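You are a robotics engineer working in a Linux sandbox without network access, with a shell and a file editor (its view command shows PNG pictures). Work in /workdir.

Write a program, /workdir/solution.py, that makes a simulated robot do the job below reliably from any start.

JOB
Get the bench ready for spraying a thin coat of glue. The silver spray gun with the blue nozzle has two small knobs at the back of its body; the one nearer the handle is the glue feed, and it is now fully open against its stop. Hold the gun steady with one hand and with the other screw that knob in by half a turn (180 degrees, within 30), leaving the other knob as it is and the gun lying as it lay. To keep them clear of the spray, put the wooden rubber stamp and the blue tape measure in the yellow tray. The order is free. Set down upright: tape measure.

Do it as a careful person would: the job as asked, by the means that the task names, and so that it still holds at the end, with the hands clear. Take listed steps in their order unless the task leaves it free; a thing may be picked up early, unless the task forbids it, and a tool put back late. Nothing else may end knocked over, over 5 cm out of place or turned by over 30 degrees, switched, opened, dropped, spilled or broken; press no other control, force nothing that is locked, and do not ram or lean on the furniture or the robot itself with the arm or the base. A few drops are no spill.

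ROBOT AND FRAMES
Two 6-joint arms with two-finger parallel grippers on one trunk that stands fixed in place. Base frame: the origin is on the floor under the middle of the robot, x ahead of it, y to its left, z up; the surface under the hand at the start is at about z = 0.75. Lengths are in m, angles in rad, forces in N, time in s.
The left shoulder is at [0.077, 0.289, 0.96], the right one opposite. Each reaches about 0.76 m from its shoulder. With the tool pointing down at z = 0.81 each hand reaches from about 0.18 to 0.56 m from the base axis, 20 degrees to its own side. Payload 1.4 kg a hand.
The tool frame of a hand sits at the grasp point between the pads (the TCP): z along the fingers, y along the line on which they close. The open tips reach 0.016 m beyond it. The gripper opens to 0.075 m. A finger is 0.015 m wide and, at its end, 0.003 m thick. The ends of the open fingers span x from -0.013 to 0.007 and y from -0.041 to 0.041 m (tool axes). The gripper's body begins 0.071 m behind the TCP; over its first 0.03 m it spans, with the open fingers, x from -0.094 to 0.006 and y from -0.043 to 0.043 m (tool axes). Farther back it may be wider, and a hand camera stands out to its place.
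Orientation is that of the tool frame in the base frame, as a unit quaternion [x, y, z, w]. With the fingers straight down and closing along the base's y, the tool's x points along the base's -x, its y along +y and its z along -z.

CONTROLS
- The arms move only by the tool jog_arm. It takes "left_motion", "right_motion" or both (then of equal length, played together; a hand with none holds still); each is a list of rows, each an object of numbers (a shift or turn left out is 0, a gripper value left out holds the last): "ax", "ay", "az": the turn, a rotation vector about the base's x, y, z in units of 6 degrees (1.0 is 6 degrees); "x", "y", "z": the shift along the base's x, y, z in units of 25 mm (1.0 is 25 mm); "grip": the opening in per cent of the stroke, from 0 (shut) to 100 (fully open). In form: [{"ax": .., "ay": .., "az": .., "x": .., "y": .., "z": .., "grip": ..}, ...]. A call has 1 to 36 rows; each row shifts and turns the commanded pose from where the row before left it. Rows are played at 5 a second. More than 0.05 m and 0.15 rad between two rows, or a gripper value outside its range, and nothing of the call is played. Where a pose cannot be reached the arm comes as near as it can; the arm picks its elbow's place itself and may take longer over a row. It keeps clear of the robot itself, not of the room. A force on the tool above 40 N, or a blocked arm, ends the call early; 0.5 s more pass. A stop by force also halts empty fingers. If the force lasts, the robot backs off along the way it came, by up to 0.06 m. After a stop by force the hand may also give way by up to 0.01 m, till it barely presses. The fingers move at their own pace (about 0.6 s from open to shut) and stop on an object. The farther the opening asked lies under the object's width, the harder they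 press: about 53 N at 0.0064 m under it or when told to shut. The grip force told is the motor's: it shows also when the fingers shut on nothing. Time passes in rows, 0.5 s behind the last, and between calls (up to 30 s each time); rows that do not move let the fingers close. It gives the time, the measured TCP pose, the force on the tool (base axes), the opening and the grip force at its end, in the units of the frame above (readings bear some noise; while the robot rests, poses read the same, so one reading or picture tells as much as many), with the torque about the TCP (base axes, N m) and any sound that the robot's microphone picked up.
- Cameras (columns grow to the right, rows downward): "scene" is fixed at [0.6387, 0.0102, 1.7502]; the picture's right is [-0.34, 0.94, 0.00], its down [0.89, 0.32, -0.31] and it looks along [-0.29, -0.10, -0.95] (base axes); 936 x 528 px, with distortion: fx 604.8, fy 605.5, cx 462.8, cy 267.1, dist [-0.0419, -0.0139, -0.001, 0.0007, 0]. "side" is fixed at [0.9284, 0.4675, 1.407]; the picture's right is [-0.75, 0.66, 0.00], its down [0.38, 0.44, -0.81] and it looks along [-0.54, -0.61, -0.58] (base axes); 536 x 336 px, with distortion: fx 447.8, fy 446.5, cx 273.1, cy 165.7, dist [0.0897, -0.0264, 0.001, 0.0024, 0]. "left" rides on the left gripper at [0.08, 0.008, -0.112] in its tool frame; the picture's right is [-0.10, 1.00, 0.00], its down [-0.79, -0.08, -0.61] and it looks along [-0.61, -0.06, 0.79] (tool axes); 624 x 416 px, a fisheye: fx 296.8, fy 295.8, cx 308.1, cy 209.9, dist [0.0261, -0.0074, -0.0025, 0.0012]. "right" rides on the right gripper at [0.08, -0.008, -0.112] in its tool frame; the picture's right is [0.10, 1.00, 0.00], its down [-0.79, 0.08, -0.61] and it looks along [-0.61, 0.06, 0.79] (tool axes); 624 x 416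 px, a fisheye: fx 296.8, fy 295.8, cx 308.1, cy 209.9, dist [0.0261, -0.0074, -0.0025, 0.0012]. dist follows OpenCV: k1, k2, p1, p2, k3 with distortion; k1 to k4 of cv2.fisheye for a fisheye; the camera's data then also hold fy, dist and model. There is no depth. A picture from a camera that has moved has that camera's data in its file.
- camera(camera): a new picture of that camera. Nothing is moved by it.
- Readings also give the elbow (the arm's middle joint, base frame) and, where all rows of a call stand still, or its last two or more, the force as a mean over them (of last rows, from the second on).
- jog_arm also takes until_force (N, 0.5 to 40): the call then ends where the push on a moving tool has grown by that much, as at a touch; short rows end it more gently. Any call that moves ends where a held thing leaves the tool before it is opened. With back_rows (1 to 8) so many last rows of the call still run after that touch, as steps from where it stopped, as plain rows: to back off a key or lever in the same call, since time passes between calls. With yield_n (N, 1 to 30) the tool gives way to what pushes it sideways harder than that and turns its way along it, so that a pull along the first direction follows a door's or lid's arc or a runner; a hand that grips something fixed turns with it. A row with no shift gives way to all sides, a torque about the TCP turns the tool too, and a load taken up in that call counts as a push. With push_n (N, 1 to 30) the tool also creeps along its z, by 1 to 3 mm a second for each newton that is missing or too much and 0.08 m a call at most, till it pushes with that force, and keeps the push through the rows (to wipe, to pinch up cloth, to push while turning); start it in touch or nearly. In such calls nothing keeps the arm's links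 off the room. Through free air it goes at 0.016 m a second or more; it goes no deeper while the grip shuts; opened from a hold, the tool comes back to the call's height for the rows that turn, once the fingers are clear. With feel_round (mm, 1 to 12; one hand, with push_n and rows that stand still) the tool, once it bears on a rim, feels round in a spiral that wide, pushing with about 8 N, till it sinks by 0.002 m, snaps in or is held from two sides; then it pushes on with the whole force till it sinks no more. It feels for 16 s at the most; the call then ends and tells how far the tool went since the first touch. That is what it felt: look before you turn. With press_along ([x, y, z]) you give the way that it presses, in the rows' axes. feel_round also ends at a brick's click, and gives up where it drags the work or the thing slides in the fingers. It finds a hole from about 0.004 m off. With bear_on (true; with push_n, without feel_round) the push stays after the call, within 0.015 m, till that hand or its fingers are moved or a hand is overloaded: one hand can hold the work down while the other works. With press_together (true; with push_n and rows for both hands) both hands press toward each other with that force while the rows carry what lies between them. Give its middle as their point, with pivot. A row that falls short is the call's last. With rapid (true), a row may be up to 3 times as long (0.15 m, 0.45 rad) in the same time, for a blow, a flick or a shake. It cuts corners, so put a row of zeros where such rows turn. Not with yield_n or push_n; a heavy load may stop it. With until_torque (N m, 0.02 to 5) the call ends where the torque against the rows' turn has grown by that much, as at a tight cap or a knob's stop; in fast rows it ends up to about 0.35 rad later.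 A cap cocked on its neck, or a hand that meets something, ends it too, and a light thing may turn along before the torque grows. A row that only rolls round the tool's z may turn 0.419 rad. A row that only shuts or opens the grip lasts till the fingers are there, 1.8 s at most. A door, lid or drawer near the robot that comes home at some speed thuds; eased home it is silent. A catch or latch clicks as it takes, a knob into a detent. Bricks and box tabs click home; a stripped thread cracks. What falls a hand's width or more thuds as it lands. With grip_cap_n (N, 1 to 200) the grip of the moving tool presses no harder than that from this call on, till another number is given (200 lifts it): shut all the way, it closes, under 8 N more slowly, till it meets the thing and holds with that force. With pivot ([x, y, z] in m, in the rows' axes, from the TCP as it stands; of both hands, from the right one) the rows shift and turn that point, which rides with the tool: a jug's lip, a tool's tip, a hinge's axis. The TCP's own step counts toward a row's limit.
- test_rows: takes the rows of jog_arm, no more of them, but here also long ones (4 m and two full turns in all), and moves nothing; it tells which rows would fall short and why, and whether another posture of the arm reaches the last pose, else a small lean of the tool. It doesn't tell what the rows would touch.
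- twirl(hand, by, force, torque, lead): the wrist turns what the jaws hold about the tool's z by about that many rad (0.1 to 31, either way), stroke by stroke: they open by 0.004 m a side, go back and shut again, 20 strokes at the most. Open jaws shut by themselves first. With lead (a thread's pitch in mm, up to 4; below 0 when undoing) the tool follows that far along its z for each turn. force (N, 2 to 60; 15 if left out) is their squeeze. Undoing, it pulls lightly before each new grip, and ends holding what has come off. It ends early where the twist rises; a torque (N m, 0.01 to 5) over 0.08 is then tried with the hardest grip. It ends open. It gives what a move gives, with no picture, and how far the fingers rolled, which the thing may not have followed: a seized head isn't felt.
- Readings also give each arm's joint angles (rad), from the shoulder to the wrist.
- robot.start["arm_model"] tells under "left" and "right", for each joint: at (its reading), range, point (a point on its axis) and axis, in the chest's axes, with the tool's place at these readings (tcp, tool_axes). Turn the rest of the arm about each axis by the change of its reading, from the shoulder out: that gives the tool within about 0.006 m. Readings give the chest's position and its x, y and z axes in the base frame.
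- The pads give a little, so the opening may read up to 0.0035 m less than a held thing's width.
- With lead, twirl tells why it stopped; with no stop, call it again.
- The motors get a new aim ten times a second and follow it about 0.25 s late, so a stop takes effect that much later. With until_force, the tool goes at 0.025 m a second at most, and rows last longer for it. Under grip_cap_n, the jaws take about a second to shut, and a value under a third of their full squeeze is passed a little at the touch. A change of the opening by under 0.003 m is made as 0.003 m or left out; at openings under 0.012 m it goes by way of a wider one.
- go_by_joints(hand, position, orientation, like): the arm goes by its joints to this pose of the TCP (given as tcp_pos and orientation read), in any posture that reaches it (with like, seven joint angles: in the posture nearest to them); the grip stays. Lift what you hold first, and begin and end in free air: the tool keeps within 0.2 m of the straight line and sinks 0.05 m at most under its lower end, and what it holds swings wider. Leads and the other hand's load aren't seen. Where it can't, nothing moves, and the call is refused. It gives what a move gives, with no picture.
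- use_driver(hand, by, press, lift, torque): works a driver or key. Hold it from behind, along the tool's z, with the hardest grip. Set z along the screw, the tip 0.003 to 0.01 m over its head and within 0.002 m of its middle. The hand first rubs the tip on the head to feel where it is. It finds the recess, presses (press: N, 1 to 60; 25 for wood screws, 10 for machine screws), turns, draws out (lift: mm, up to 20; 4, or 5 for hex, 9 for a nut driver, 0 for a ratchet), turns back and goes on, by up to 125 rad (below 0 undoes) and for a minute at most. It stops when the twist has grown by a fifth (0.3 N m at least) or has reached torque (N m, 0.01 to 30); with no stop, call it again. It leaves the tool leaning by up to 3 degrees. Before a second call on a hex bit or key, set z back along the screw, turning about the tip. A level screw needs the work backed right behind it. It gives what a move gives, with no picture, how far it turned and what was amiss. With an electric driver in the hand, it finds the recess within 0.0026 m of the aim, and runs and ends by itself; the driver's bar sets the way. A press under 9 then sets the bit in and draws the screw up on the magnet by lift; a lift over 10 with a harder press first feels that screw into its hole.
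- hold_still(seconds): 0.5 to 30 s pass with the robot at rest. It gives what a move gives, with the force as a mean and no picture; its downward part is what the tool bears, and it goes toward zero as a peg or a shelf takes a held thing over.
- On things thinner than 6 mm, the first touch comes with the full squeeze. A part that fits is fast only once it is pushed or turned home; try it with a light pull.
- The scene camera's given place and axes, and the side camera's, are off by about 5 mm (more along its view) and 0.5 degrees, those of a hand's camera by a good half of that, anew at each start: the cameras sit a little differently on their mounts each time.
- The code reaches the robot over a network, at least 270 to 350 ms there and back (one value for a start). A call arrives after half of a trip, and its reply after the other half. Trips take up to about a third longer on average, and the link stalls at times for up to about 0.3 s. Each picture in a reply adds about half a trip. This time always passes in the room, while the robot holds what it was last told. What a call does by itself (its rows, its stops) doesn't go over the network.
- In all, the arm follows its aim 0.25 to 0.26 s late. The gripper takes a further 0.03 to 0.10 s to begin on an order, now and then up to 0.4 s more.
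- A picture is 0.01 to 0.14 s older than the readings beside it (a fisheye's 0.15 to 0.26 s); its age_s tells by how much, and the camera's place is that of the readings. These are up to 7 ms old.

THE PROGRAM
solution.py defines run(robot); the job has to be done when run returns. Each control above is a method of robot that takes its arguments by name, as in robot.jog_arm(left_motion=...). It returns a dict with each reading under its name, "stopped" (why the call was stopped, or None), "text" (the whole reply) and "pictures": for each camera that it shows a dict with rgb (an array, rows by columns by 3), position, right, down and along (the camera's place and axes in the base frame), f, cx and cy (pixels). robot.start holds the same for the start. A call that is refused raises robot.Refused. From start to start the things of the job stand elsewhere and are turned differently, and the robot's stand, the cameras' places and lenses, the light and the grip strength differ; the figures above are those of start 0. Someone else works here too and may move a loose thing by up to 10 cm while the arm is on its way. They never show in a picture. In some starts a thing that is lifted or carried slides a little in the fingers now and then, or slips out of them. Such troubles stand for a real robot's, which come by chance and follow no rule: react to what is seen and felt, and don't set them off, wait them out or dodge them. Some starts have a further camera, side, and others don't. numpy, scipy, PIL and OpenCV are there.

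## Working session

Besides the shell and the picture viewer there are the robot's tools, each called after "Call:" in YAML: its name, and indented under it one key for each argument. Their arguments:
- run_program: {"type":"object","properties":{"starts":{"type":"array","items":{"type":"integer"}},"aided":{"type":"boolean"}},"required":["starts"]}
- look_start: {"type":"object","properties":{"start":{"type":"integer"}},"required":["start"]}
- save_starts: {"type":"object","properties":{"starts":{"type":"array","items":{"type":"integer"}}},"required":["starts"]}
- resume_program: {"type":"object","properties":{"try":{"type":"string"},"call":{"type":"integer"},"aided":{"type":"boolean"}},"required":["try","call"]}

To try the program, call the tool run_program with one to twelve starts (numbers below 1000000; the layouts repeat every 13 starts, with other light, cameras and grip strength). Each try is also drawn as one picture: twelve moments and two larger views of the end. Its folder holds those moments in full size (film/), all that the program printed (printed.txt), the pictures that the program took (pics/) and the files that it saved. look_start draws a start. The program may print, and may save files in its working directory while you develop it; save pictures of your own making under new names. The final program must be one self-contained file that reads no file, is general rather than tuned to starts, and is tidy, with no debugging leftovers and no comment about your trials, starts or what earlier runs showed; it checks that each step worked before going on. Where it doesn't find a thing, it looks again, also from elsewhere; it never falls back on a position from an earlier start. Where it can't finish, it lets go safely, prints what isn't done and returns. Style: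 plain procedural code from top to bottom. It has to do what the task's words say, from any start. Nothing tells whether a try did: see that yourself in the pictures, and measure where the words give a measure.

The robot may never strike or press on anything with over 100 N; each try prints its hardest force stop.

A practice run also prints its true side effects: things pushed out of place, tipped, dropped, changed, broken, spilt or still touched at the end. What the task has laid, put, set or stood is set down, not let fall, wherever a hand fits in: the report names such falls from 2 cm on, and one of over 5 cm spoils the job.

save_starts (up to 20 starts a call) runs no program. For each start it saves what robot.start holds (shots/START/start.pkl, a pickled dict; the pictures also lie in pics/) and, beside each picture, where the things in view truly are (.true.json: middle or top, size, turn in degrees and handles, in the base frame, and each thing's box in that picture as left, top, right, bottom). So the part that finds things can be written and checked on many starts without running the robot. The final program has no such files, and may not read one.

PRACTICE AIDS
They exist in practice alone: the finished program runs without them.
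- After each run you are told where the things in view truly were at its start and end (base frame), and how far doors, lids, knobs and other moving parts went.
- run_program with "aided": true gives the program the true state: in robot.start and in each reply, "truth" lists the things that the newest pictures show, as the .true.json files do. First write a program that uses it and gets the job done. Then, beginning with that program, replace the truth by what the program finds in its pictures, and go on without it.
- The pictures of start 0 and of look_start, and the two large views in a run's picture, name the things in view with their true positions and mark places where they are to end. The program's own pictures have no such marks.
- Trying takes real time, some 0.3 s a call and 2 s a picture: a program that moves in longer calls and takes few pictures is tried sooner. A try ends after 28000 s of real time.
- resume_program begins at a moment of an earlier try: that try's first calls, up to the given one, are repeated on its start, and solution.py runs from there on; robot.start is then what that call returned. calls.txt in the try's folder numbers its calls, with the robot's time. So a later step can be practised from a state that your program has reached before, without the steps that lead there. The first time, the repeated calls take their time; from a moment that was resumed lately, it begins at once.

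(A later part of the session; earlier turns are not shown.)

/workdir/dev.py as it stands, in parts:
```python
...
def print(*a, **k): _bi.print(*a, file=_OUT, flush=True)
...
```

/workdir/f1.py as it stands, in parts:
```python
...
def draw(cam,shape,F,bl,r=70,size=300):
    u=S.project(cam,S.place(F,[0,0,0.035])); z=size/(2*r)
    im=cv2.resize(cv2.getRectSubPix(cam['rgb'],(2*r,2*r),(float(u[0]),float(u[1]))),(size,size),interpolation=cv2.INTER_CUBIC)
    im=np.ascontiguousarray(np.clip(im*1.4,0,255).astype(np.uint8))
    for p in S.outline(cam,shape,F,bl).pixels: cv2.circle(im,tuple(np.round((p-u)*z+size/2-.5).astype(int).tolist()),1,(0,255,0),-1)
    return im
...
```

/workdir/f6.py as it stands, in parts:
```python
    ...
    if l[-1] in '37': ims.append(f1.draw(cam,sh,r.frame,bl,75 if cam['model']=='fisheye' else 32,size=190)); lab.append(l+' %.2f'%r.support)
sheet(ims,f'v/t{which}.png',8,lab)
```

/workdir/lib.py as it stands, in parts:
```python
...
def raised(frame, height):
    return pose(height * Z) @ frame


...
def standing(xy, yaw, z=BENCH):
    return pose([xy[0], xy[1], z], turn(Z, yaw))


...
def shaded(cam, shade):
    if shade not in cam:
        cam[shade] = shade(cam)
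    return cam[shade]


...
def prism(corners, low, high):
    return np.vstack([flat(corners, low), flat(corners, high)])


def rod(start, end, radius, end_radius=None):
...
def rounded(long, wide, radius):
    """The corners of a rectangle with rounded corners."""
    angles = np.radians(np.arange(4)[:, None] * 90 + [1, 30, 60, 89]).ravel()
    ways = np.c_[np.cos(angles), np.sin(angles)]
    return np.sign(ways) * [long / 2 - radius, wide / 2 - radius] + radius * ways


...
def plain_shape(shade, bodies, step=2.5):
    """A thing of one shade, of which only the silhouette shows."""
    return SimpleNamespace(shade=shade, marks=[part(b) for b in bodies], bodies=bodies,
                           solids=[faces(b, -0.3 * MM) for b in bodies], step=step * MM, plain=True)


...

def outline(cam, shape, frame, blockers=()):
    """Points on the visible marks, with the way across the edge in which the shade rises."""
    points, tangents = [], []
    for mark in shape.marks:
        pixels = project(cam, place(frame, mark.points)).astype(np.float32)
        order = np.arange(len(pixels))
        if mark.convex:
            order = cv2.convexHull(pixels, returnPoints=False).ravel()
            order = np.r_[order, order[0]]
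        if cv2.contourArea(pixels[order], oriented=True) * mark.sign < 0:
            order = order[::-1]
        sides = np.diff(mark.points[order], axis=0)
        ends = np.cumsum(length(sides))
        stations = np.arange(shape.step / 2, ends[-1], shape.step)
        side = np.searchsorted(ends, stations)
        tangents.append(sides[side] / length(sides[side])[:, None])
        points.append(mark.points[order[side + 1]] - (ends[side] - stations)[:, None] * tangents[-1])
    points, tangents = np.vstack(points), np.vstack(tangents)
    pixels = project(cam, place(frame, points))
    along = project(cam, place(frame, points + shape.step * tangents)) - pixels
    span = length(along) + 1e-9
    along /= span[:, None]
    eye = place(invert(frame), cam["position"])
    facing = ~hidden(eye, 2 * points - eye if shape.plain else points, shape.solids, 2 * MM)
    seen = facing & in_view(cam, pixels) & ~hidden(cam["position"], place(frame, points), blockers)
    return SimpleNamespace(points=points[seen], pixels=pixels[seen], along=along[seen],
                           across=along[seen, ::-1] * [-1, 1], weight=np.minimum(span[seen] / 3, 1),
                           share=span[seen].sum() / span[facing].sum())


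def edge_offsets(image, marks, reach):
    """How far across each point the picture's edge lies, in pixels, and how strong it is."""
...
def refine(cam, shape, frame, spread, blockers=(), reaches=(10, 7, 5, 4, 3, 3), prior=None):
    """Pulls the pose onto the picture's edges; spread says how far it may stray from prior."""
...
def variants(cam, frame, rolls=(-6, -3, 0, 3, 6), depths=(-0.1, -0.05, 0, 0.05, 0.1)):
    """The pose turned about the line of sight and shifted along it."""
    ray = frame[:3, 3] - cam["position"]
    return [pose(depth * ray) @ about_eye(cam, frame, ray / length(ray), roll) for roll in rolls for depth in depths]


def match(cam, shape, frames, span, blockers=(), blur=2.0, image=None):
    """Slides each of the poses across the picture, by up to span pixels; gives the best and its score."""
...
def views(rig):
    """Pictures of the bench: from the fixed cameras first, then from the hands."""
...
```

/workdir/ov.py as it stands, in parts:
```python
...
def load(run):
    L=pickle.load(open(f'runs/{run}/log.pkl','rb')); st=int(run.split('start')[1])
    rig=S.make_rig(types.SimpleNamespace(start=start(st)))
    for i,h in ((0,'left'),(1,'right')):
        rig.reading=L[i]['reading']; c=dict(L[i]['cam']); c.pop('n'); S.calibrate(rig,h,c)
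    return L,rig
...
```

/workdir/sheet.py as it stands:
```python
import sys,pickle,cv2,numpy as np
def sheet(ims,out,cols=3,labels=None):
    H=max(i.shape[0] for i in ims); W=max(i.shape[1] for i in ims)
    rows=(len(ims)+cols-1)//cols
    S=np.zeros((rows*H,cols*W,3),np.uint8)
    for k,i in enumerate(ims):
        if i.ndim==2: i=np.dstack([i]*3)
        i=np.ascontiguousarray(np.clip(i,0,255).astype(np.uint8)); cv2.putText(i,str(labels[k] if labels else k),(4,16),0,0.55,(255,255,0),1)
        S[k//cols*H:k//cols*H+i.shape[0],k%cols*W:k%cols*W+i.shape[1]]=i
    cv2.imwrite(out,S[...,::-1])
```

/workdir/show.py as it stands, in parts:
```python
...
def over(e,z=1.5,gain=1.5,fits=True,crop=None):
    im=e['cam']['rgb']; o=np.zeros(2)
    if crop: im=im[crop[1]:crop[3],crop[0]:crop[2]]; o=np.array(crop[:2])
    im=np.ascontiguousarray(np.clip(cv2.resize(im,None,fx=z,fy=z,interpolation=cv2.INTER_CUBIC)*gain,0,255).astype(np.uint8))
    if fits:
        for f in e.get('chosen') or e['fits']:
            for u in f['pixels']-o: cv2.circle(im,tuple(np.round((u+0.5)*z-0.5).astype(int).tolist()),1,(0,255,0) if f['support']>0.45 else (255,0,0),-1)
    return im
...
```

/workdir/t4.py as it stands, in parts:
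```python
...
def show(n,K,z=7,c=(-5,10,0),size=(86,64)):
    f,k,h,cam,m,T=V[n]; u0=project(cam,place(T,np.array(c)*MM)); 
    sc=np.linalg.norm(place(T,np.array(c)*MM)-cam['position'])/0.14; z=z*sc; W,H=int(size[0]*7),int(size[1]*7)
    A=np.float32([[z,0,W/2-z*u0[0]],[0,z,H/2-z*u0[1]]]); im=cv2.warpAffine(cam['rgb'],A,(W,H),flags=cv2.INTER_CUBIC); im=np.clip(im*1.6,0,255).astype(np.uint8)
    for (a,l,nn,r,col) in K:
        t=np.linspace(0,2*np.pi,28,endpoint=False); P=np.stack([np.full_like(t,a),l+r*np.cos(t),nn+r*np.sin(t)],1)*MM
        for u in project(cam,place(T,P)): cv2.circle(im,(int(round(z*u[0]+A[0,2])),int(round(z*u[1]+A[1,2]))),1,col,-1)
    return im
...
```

```bash
cd /workdir && for s in 39 45 49; do echo == $s; cat runs/015_start$s/out.txt | cut -c1-250; done
```

```text
== 39
SURVEY t8 pics 3 {'spray': '538 -105 20', 'tray': '374 35 174', 'tape ': '450 186 160', 'stamp': '351 -140 69'}
PLAN t8 tape measure left lean 0 spot [  0.0   0.0] -105
  pic 3 tape measure sup 0.76 sh 1.00 off [-10.4   4.3  18.4] [  0.0  -0.0   0.6] z 24
  pic 4 tape measure sup 0.72 sh 1.00 off [  0.7   0.1  -2.2] [ -0.0  -1.2   0.5] z 22
  pic 5 tape measure sup 0.75 sh 0.86 off [  0.1  -1.7  -3.0] [ -0.9  -0.7  -1.1] z 18
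  grip left 32.0 mm 42 N 
  pic 6 tape measure sup 0.72 sh 0.52 off [  0.4  -0.9  -0.7] [  0.0  -0.1   0.1] z 66
  pic 6 tray sup 0.92 sh 0.63 off [  1.2   3.9   4.1] [  0.5  -0.5   0.5] z 2
  pic 7 tape measure sup 0.84 sh 0.66 off [ -1.7  -2.7 -10.4] [ -6.8   2.9  -1.1] z 13
  pic 7 tray sup 0.95 sh 0.73 off [ -0.9   2.1   1.1] [ -0.1  -1.9   0.0] z 3
  set down: ended [ -2.1  -1.6   9.9]
SURVEY t66 pics 9 {'spray': '538 -105 20', 'tray': '379 37 172', 'tape ': '367 35 73', 'stamp': '351 -140 69'}
PLAN t66 stamp right lean 12 spot [ 60.0 -12.0] -105
  pic 9 stamp sup 0.76 sh 1.00 off [ 11.0  -1.4  -3.3] [ -0.6  -4.7  -0.2] z -1
  pic 10 stamp sup 0.71 sh 1.00 off [ -1.5  -1.2   2.7] [ -1.3  -2.0   0.4] z 2
  pic 11 stamp sup 0.65 sh 1.00 off [  0.0  -0.1   0.7] [ -1.6  -3.6  -0.3] z 2
  grip right 29.2 mm 42 N 
  pic 12 stamp sup 0.77 sh 0.77 off [ -6.2   3.1  -4.9] [  0.6   0.7  -0.6] z 95
  pic 12 tray sup 0.93 sh 0.76 off [ -2.9   7.6  -8.2] [  2.8  -4.0   3.4] z 2
  pic 13 stamp sup 0.75 sh 0.77 off [  0.2   0.0  -0.1] [  0.6   0.9  -0.0] z 17
  pic 13 tray sup 0.80 sh 0.71 off [ -2.2   0.5   3.3] [  0.1  -0.5  -0.3] z 5
  set down: ended [ -0.3   0.2  -0.5]
  weak search 14 tray ['0.63', '0.43', '0.10']
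  weak search 14 tape measure ['0.67', '0.58', '0.57']
SURVEY t117 pics 15 {'spray': '538 -105 20', 'tray': '379 37 172', 'tape ': '360 38 62', 'stamp': '313 55 72'}
DONE {'spray gun': array([538.0, -105.0, 764.0]), 'tray': array([379.0,  37.0, 760.0]), 'tape measure': array([360.0,  38.0, 751.0]), 'stamp': array([313.0,  55.0, 750.0])}
== 45
SURVEY t8 pics 3 {'spray': '530 -115 21', 'tray': '281 125 156', 'tape ': '429 -33 115', 'stamp': '261 -104 90'}
PLAN t8 tape measure left lean 24 spot [-40.0   0.0] 0
  pic 3 tape measure sup 0.81 sh 1.00 off [ 14.4  -1.7   0.1] [ -5.8   4.3  -6.0] z 5
  pic 4 tape measure sup 0.58 sh 1.00 off [ -0.1  10.0   6.4] [  2.2  -5.1   4.8] z 12
  pic 5 tape measure sup 0.69 sh 0.83 off [ -4.1   1.4   4.5] [  1.2   0.4  -1.7] z 16
  grip left 32.0 mm 43 N 
  pic 6 tape measure sup 0.69 sh 0.54 off [ -2.2   1.1   3.4] [  0.3   0.6   0.2] z 68
  pic 6 tray sup 0.98 sh 0.55 off [ 15.4   8.2   3.1] [ -0.0   0.3  -1.6] z 3
  pic 7 tape measure sup 0.81 sh 0.54 off [ -0.4  -0.1   3.9] [  0.1   0.4  -0.7] z 24
  pic 7 tray sup 1.00 sh 0.46 off [ -0.6   0.8  -0.1] [ -0.3  -0.4  -0.2] z 3
  set down: ended [ 10.4  -5.9  16.6]
SURVEY t67 pics 9 {'spray': '530 -115 21', 'tray': '284 123 156', 'tape ': '344 101 159', 'stamp': '260 -104 89'}
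PLAN t67 stamp left lean 12 spot [ 30.0   0.0] -45
  pic 9 stamp sup 0.78 sh 1.00 off [  9.7   0.6   7.1] [ -0.4  -0.9  -2.8] z 7
  pic 10 stamp sup 0.78 sh 1.00 off [  0.0  -0.7  -0.7] [ -0.7   1.0  -0.1] z 6
  pic 11 stamp sup 0.63 sh 1.00 off [  1.5   0.9   2.0] [ -2.4  -2.3   1.5] z 8
  grip left 29.1 mm 42 N 
  pic 12 stamp sup 0.67 sh 0.72 off [ -0.0   0.2  -3.9] [ -1.5  -0.6  -3.9] z 61
  pic 12 tray sup 0.91 sh 0.66 off [ 12.5   6.5  -3.7] [  1.3   0.3  -2.6] z 2
  pic 13 stamp sup 0.72 sh 0.73 off [  3.9  -2.7  -9.3] [  0.8  -2.6   0.1] z 8
  pic 13 tray sup 0.74 sh 0.77 off [ -1.6   0.2   2.0] [  0.7  -0.6  -0.2] z 4
  set down: ended [ -1.0   1.1 -11.7]
SURVEY t124 pics 15 {'spray': '530 -115 21', 'tray': '284 123 156', 'tape ': '344 101 160', 'stamp': '253 141 111'}
DONE {'spray gun': array([530.0, -115.0, 760.0]), 'tray': array([284.0, 123.0, 754.0]), 'tape measure': array([344.0, 101.0, 753.0]), 'stamp': array([253.0, 141.0, 750.0])}
== 49
SURVEY t8 pics 3 {'spray': '535 -105 20', 'tray': '340 145 80', 'tape ': '442 -15 7', 'stamp': '440 -124 103'}
PLAN t8 tape measure right lean 24 spot [-40.0   0.0] 0
  pic 3 tape measure sup 0.64 sh 1.00 off [ -2.9   1.2   4.3] [ -0.2  -0.9  -1.8] z 8
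  pic 4 tape measure sup 0.71 sh 1.00 off [ 15.1  -1.4 -15.5] [ -7.8   2.6  -8.9] z -8
  pic 5 tape measure sup 0.55 sh 0.86 off [-12.0  -3.8   6.0] [ -0.1  -0.9   3.3] z -1
  grip right 32.0 mm 39 N 
  pic 6 tape measure sup 0.54 sh 0.62 off [ -0.1  -3.7   3.8] [  0.6   0.4   0.6] z 47
  pic 6 tray LOST 0.54
Trying again: the right hand's camera has lost the tray.
  weak search 7 tape measure ['0.65', '0.54', '0.42']
  weak search 8 tape measure ['0.73', '0.52', '0.35']
SURVEY t53 pics 9 {'spray': '536 -106 20', 'tray': '323 169 75', 'stamp': '440 -124 102', 'tape ': '299 215 78'}
PLAN t53 stamp right lean 12 spot [-50.0   0.0] 75
  pic 9 stamp sup 0.75 sh 1.00 off [ 10.9   3.1  -8.3] [  1.9  -2.1   2.9] z -7
  pic 10 stamp sup 0.69 sh 1.00 off [  1.0  -0.5   1.5] [  0.4  -1.3  -0.5] z -5
  pic 11 stamp sup 0.72 sh 0.93 off [  1.6  -2.8   5.0] [ -1.3  -6.1  -1.8] z -0
  grip right 29.4 mm 40 N 
  pic 12 stamp sup 0.72 sh 0.78 off [ -3.7  -3.3  -8.0] [  0.1   0.8   1.3] z 45
  pic 12 tray sup 0.81 sh 0.79 off [ -3.4   7.5   0.4] [  0.2  -1.1   0.5] z -1
  pic 13 stamp sup 0.81 sh 0.81 off [ -1.2  -1.7   0.0] [ -3.4   3.0  -1.0] z 12
  pic 13 tray sup 0.77 sh 0.75 off [  0.3  -0.4   0.9] [ -0.2   0.3   0.0] z -0
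  set down: ended [  0.1   0.3   0.8]
  weak search 14 tape measure ['0.65', '0.53', '0.42']
SURVEY t106 pics 15 {'spray': '536 -106 20', 'tray': '323 170 78', 'tape ': '306 224 91', 'stamp': '305 121 149'}
DONE {'spray gun': array([536.0, -106.0, 763.0]), 'tray': array([323.0, 170.0, 754.0]), 'tape measure': array([306.0, 224.0, 748.0]), 'stamp': array([305.0, 121.0, 749.0])}
```

View /workdir/runs/015_start49/film.png

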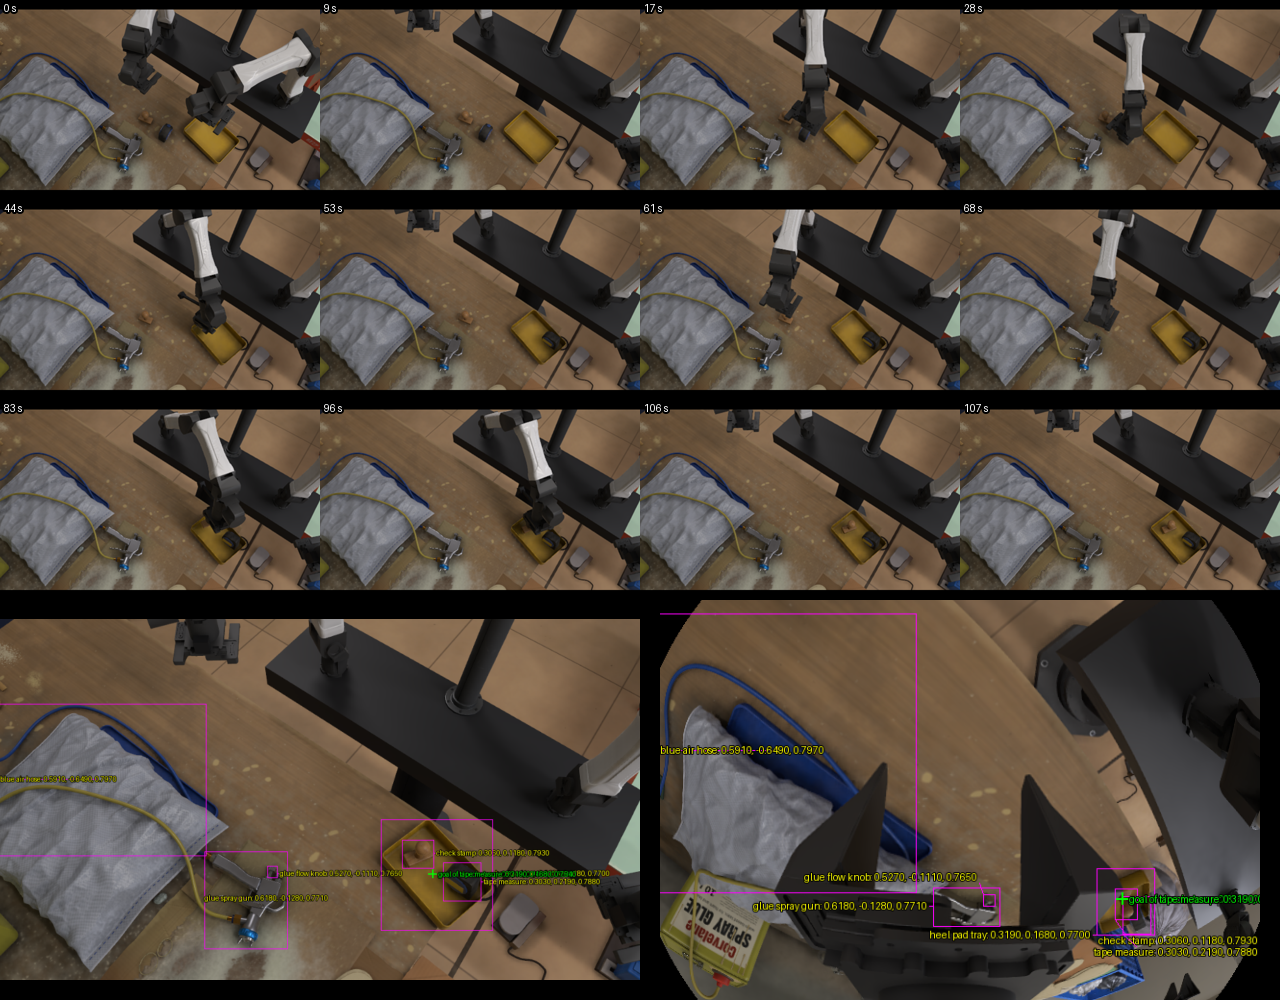

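```bash
cd /workdir && cat > s2.py <<'E'
import sys,pickle,show
from sheet import sheet
ims=[];lab=[]
kw=eval('dict(%s)'%(sys.argv[3] if len(sys.argv)>3 else ''))
for r,ids in eval(sys.argv[1]):
    L=pickle.load(open(f'runs/{r}/log.pkl','rb'))
    for i in ids: ims.append(show.over(L[i],**kw)); lab.append(f'{r[4:]} {i}')
sheet(ims,'v/a.png',int(sys.argv[2]),lab)
E
python3 s2.py "[('015_start39',(3,5,7,13)),('015_start45',(5,13)),('015_start49',(4,5,6))]" 3 "z=0.95,gain=1.3"
```

```text
(no output)
```

View /workdir/v/a.png

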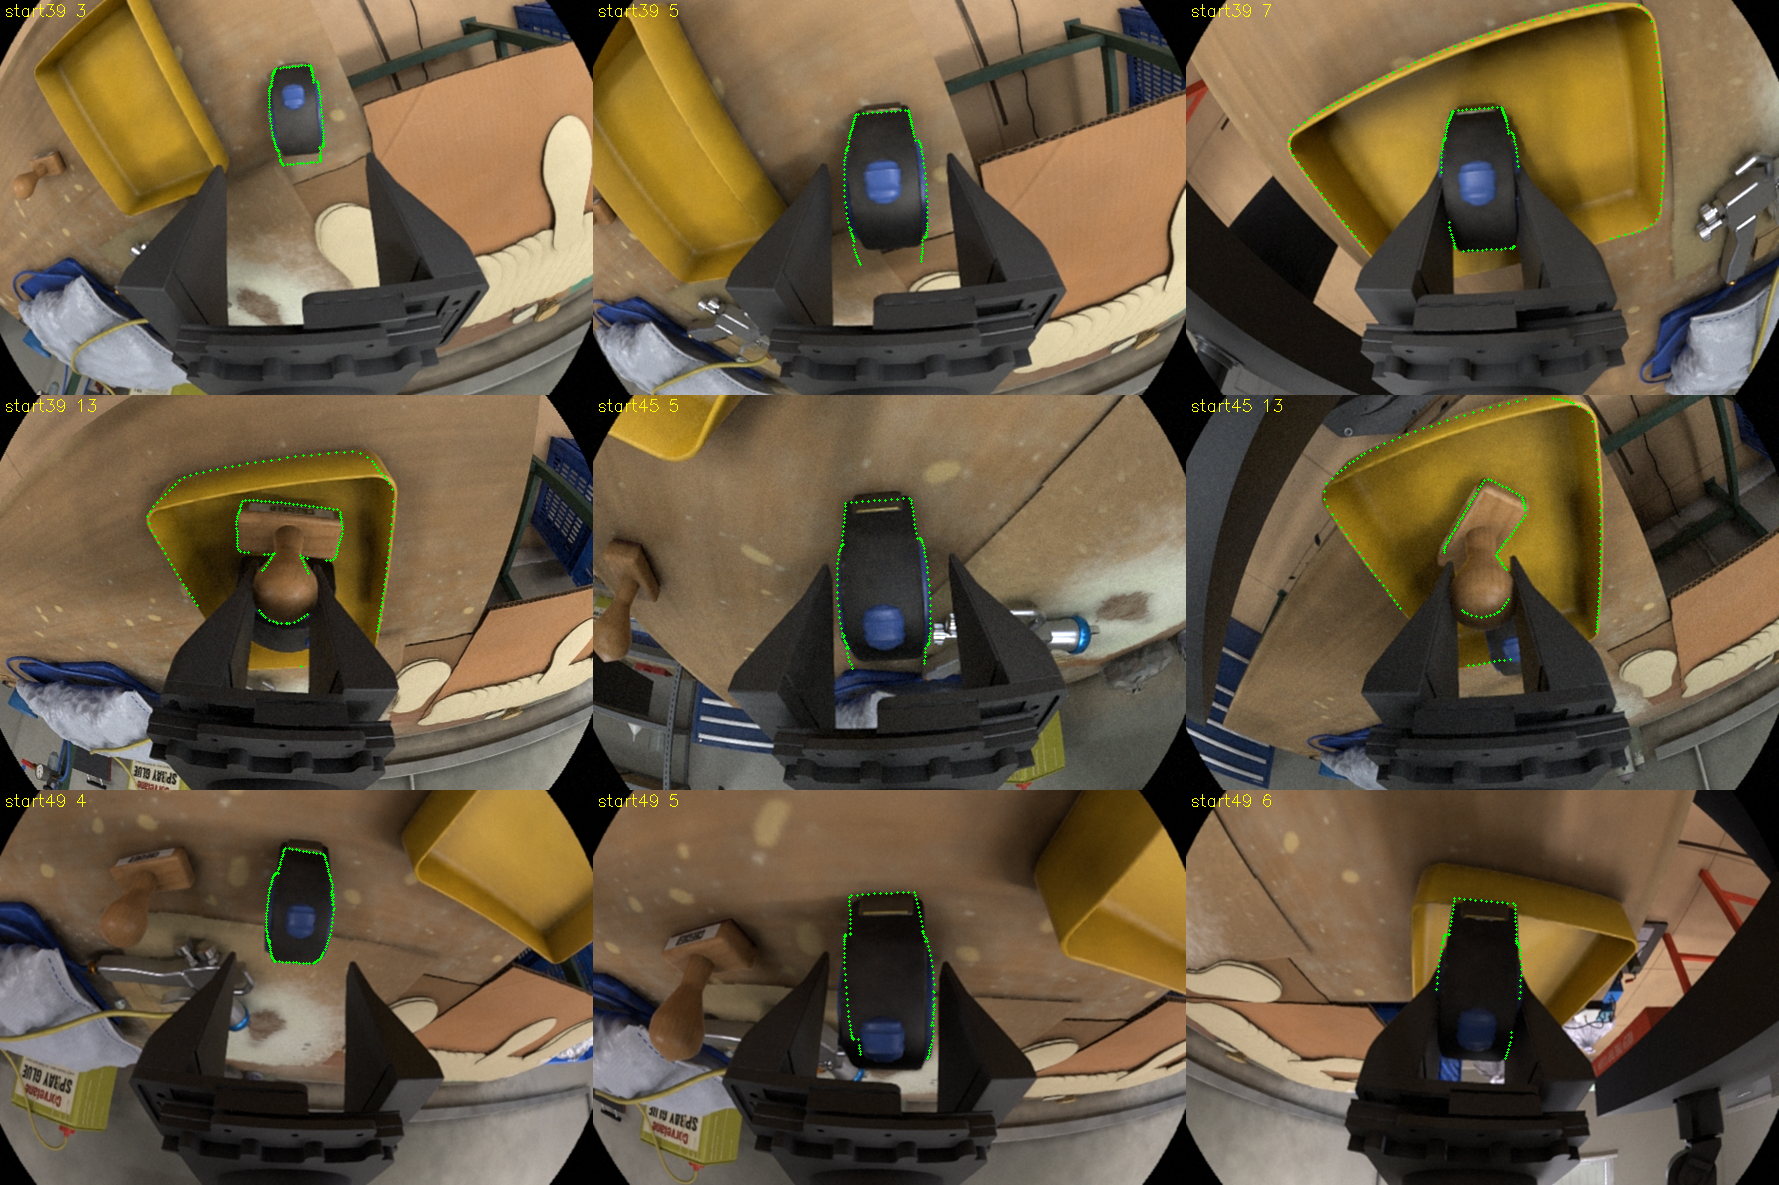

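```bash
cd /workdir && cat > f11.py <<'E'
from lib import *
import f1,pickle,sys
from sheet import sheet
np.set_printoptions(precision=1,suppress=True,linewidth=200)
SP=[.012,.012,.004,.04,.04,.2]
def tape(L=68,H=66,R=32,t=16,d=19.5,r=24,zc=30,rb=4,ch=2):
    side=np.vstack([rounded(L,H,min(R,H/2))+[0,H/2],rounded(L,2*rb+1,rb)+[0,rb+.5]])
    inner=(side-[0,H/2])*[1-2*ch/L,1-2*ch/H]+[0,H/2]
    case=np.vstack([prism(side,-t+ch,t-ch),prism(inner,-t,t)])[:,[0,2,1]]
    return plain_shape(inky,[case,rod((0,-d,zc),(0,d,zc),r)])
V=f1.views('tape measure',(3,6,7))
for s,c,yaw in ((39,(.448,.185),161),(45,(.441,-.027),116),(49,(.442,-.016),-174)):
    L=pickle.load(open(f'runs/015_start{s}/log.pkl','rb'))
    for i in (3,4,5): V.append((f'{s} {i}',L[i]['cam'],standing(c,yaw),L[i]['fits'][0]['blockers']))
V=[(l,c,raised(F,0.003*(c['model']=='fisheye')),b) for l,c,F,b in V]
def score(shape,F):
    tot=[];G=[]
    for (l,cam,F0,bl),f in zip(V,F):
        r=refine(cam,shape,f,SP,bl,reaches=(5,3,3),prior=F0); G.append(r.frame)
        m=outline(cam,shape,r.frame,bl); o,s=edge_offsets(shaded(cam,shape.shade),m,4)
        tot.append((np.clip(s/0.2,0,1)*np.exp(-(o/1.3)**2)*m.weight).sum()/m.weight.sum()-0.01*((r.frame[2,3]-F0[2,3])/.004)**2)
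    return np.mean(tot),G
which=sys.argv[1]
P={'a':dict(L=68,H=66,R=32,t=16,d=19.5,r=24,zc=30,rb=4,ch=2),'b':dict(L=70,H=64,R=30,t=17,d=20.5,r=26,zc=28,rb=6,ch=3)}[which]
sh=tape(**P)
F=[refine(cam,sh,match(cam,sh,variants(cam,F0,depths=(0,)) if cam['model']=='fisheye' else [F0],40 if cam['model']=='fisheye' else 10,bl)[0],SP,bl,prior=F0).frame for l,cam,F0,bl in V]
best,F=score(sh,F); print(best)
for step in (2,1,1,.5):
    for k in P:
        for s in (1,-1):
            while True:
                Q=dict(P); Q[k]+=s*step*(0.4 if k in ('t','d','ch') else 1)
                if Q['ch']<0.1 or Q['rb']<1: break
                sc,G=score(tape(**Q),F)
                if sc>best+5e-4: best,P,F=sc,Q,G
                else: break
    print(which,round(best,3),{k:round(v,1) for k,v in P.items()},flush=True)
sh=tape(**P); ims=[];lab=[];out=[]
for (l,cam,F0,bl),f in zip(V,F):
    r=refine(cam,sh,f,[.012,.012,.008,.05,.05,.2],bl,prior=F0)
    if cam['model']=='fisheye': out.append('%s %.2f z%.0f'%(l,r.support,(r.frame[2,3]-.75)*1000))
    if l[-1] in '75' or l[:2] in ('39','45','49') and l[-1]=='4' or l in('30 3','25 3'): ims.append(f1.draw(cam,sh,r.frame,bl,(75 if l[-1]!='5' else 105) if cam['model']=='fisheye' else 32,size=220)); lab.append(l+' %.2f'%r.support)
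print(out)
sheet(ims,f'v/t{which}.png',8,lab)
E
(python3 f11.py a > v/s.txt &  python3 f11.py b > v/t.txt; wait); cat v/s.txt v/t.txt; cp v/ta.png v/a.png
```

```text
0.7639988474896094
a 0.797 {'L': 68, 'H': 64, 'R': 32, 't': 16, 'd': 19.5, 'r': 26, 'zc': 32, 'rb': 2, 'ch': 2}
a 0.804 {'L': 70, 'H': 64, 'R': 32, 't': 16, 'd': 19.5, 'r': 26, 'zc': 32, 'rb': 3, 'ch': 2}
a 0.804 {'L': 70, 'H': 64, 'R': 32, 't': 16, 'd': 19.5, 'r': 26, 'zc': 32, 'rb': 3, 'ch': 2}
a 0.804 {'L': 70, 'H': 64, 'R': 32, 't': 16, 'd': 19.5, 'r': 26, 'zc': 32, 'rb': 3, 'ch': 2}
['21 6 0.90 z2', '21 7 0.89 z3', '23 6 0.91 z-2', '23 7 0.92 z-1', '24 6 0.90 z-0', '24 7 0.87 z1', '25 6 0.85 z4', '25 7 0.89 z6', '26 6 0.93 z-3', '26 7 0.92 z-2', '28 6 0.89 z-3', '28 7 0.93 z-2', '30 6 0.87 z1', '30 7 0.87 z1', '32 6 0.89 z-2', '32 7 0.88 z-1', '39 3 0.94 z0', '39 4 0.92 z0', '39 5 0.88 z3', '45 3 0.93 z6', '45 4 0.79 z6', '45 5 0.81 z8', '49 3 0.92 z-3', '49 4 0.81 z-1', '49 5 0.77 z5']
0.7018065376857192
b 0.771 {'L': 72, 'H': 62, 'R': 30, 't': 17, 'd': 19.7, 'r': 28, 'zc': 30, 'rb': 4, 'ch': 3.8}
b 0.783 {'L': 71, 'H': 62, 'R': 30, 't': 17, 'd': 19.7, 'r': 26, 'zc': 31, 'rb': 4, 'ch': 3.8}
b 0.783 {'L': 71, 'H': 62, 'R': 30, 't': 17, 'd': 19.7, 'r': 26, 'zc': 31, 'rb': 4, 'ch': 3.8}
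b 0.789 {'L': 70.5, 'H': 62, 'R': 30, 't': 16.8, 'd': 19.5, 'r': 26, 'zc': 31, 'rb': 4, 'ch': 3.8}
['21 6 0.91 z3', '21 7 0.83 z3', '23 6 0.93 z-2', '23 7 0.92 z-1', '24 6 0.88 z1', '24 7 0.90 z2', '25 6 0.83 z5', '25 7 0.86 z7', '26 6 0.94 z-2', '26 7 0.89 z-2', '28 6 0.88 z-3', '28 7 0.89 z-2', '30 6 0.87 z2', '30 7 0.84 z2', '32 6 0.89 z-1', '32 7 0.86 z-0', '39 3 0.93 z1', '39 4 0.90 z1', '39 5 0.84 z4', '45 3 0.92 z6', '45 4 0.84 z7', '45 5 0.80 z10', '49 3 0.93 z-2', '49 4 0.79 z0', '49 5 0.84 z4']
```

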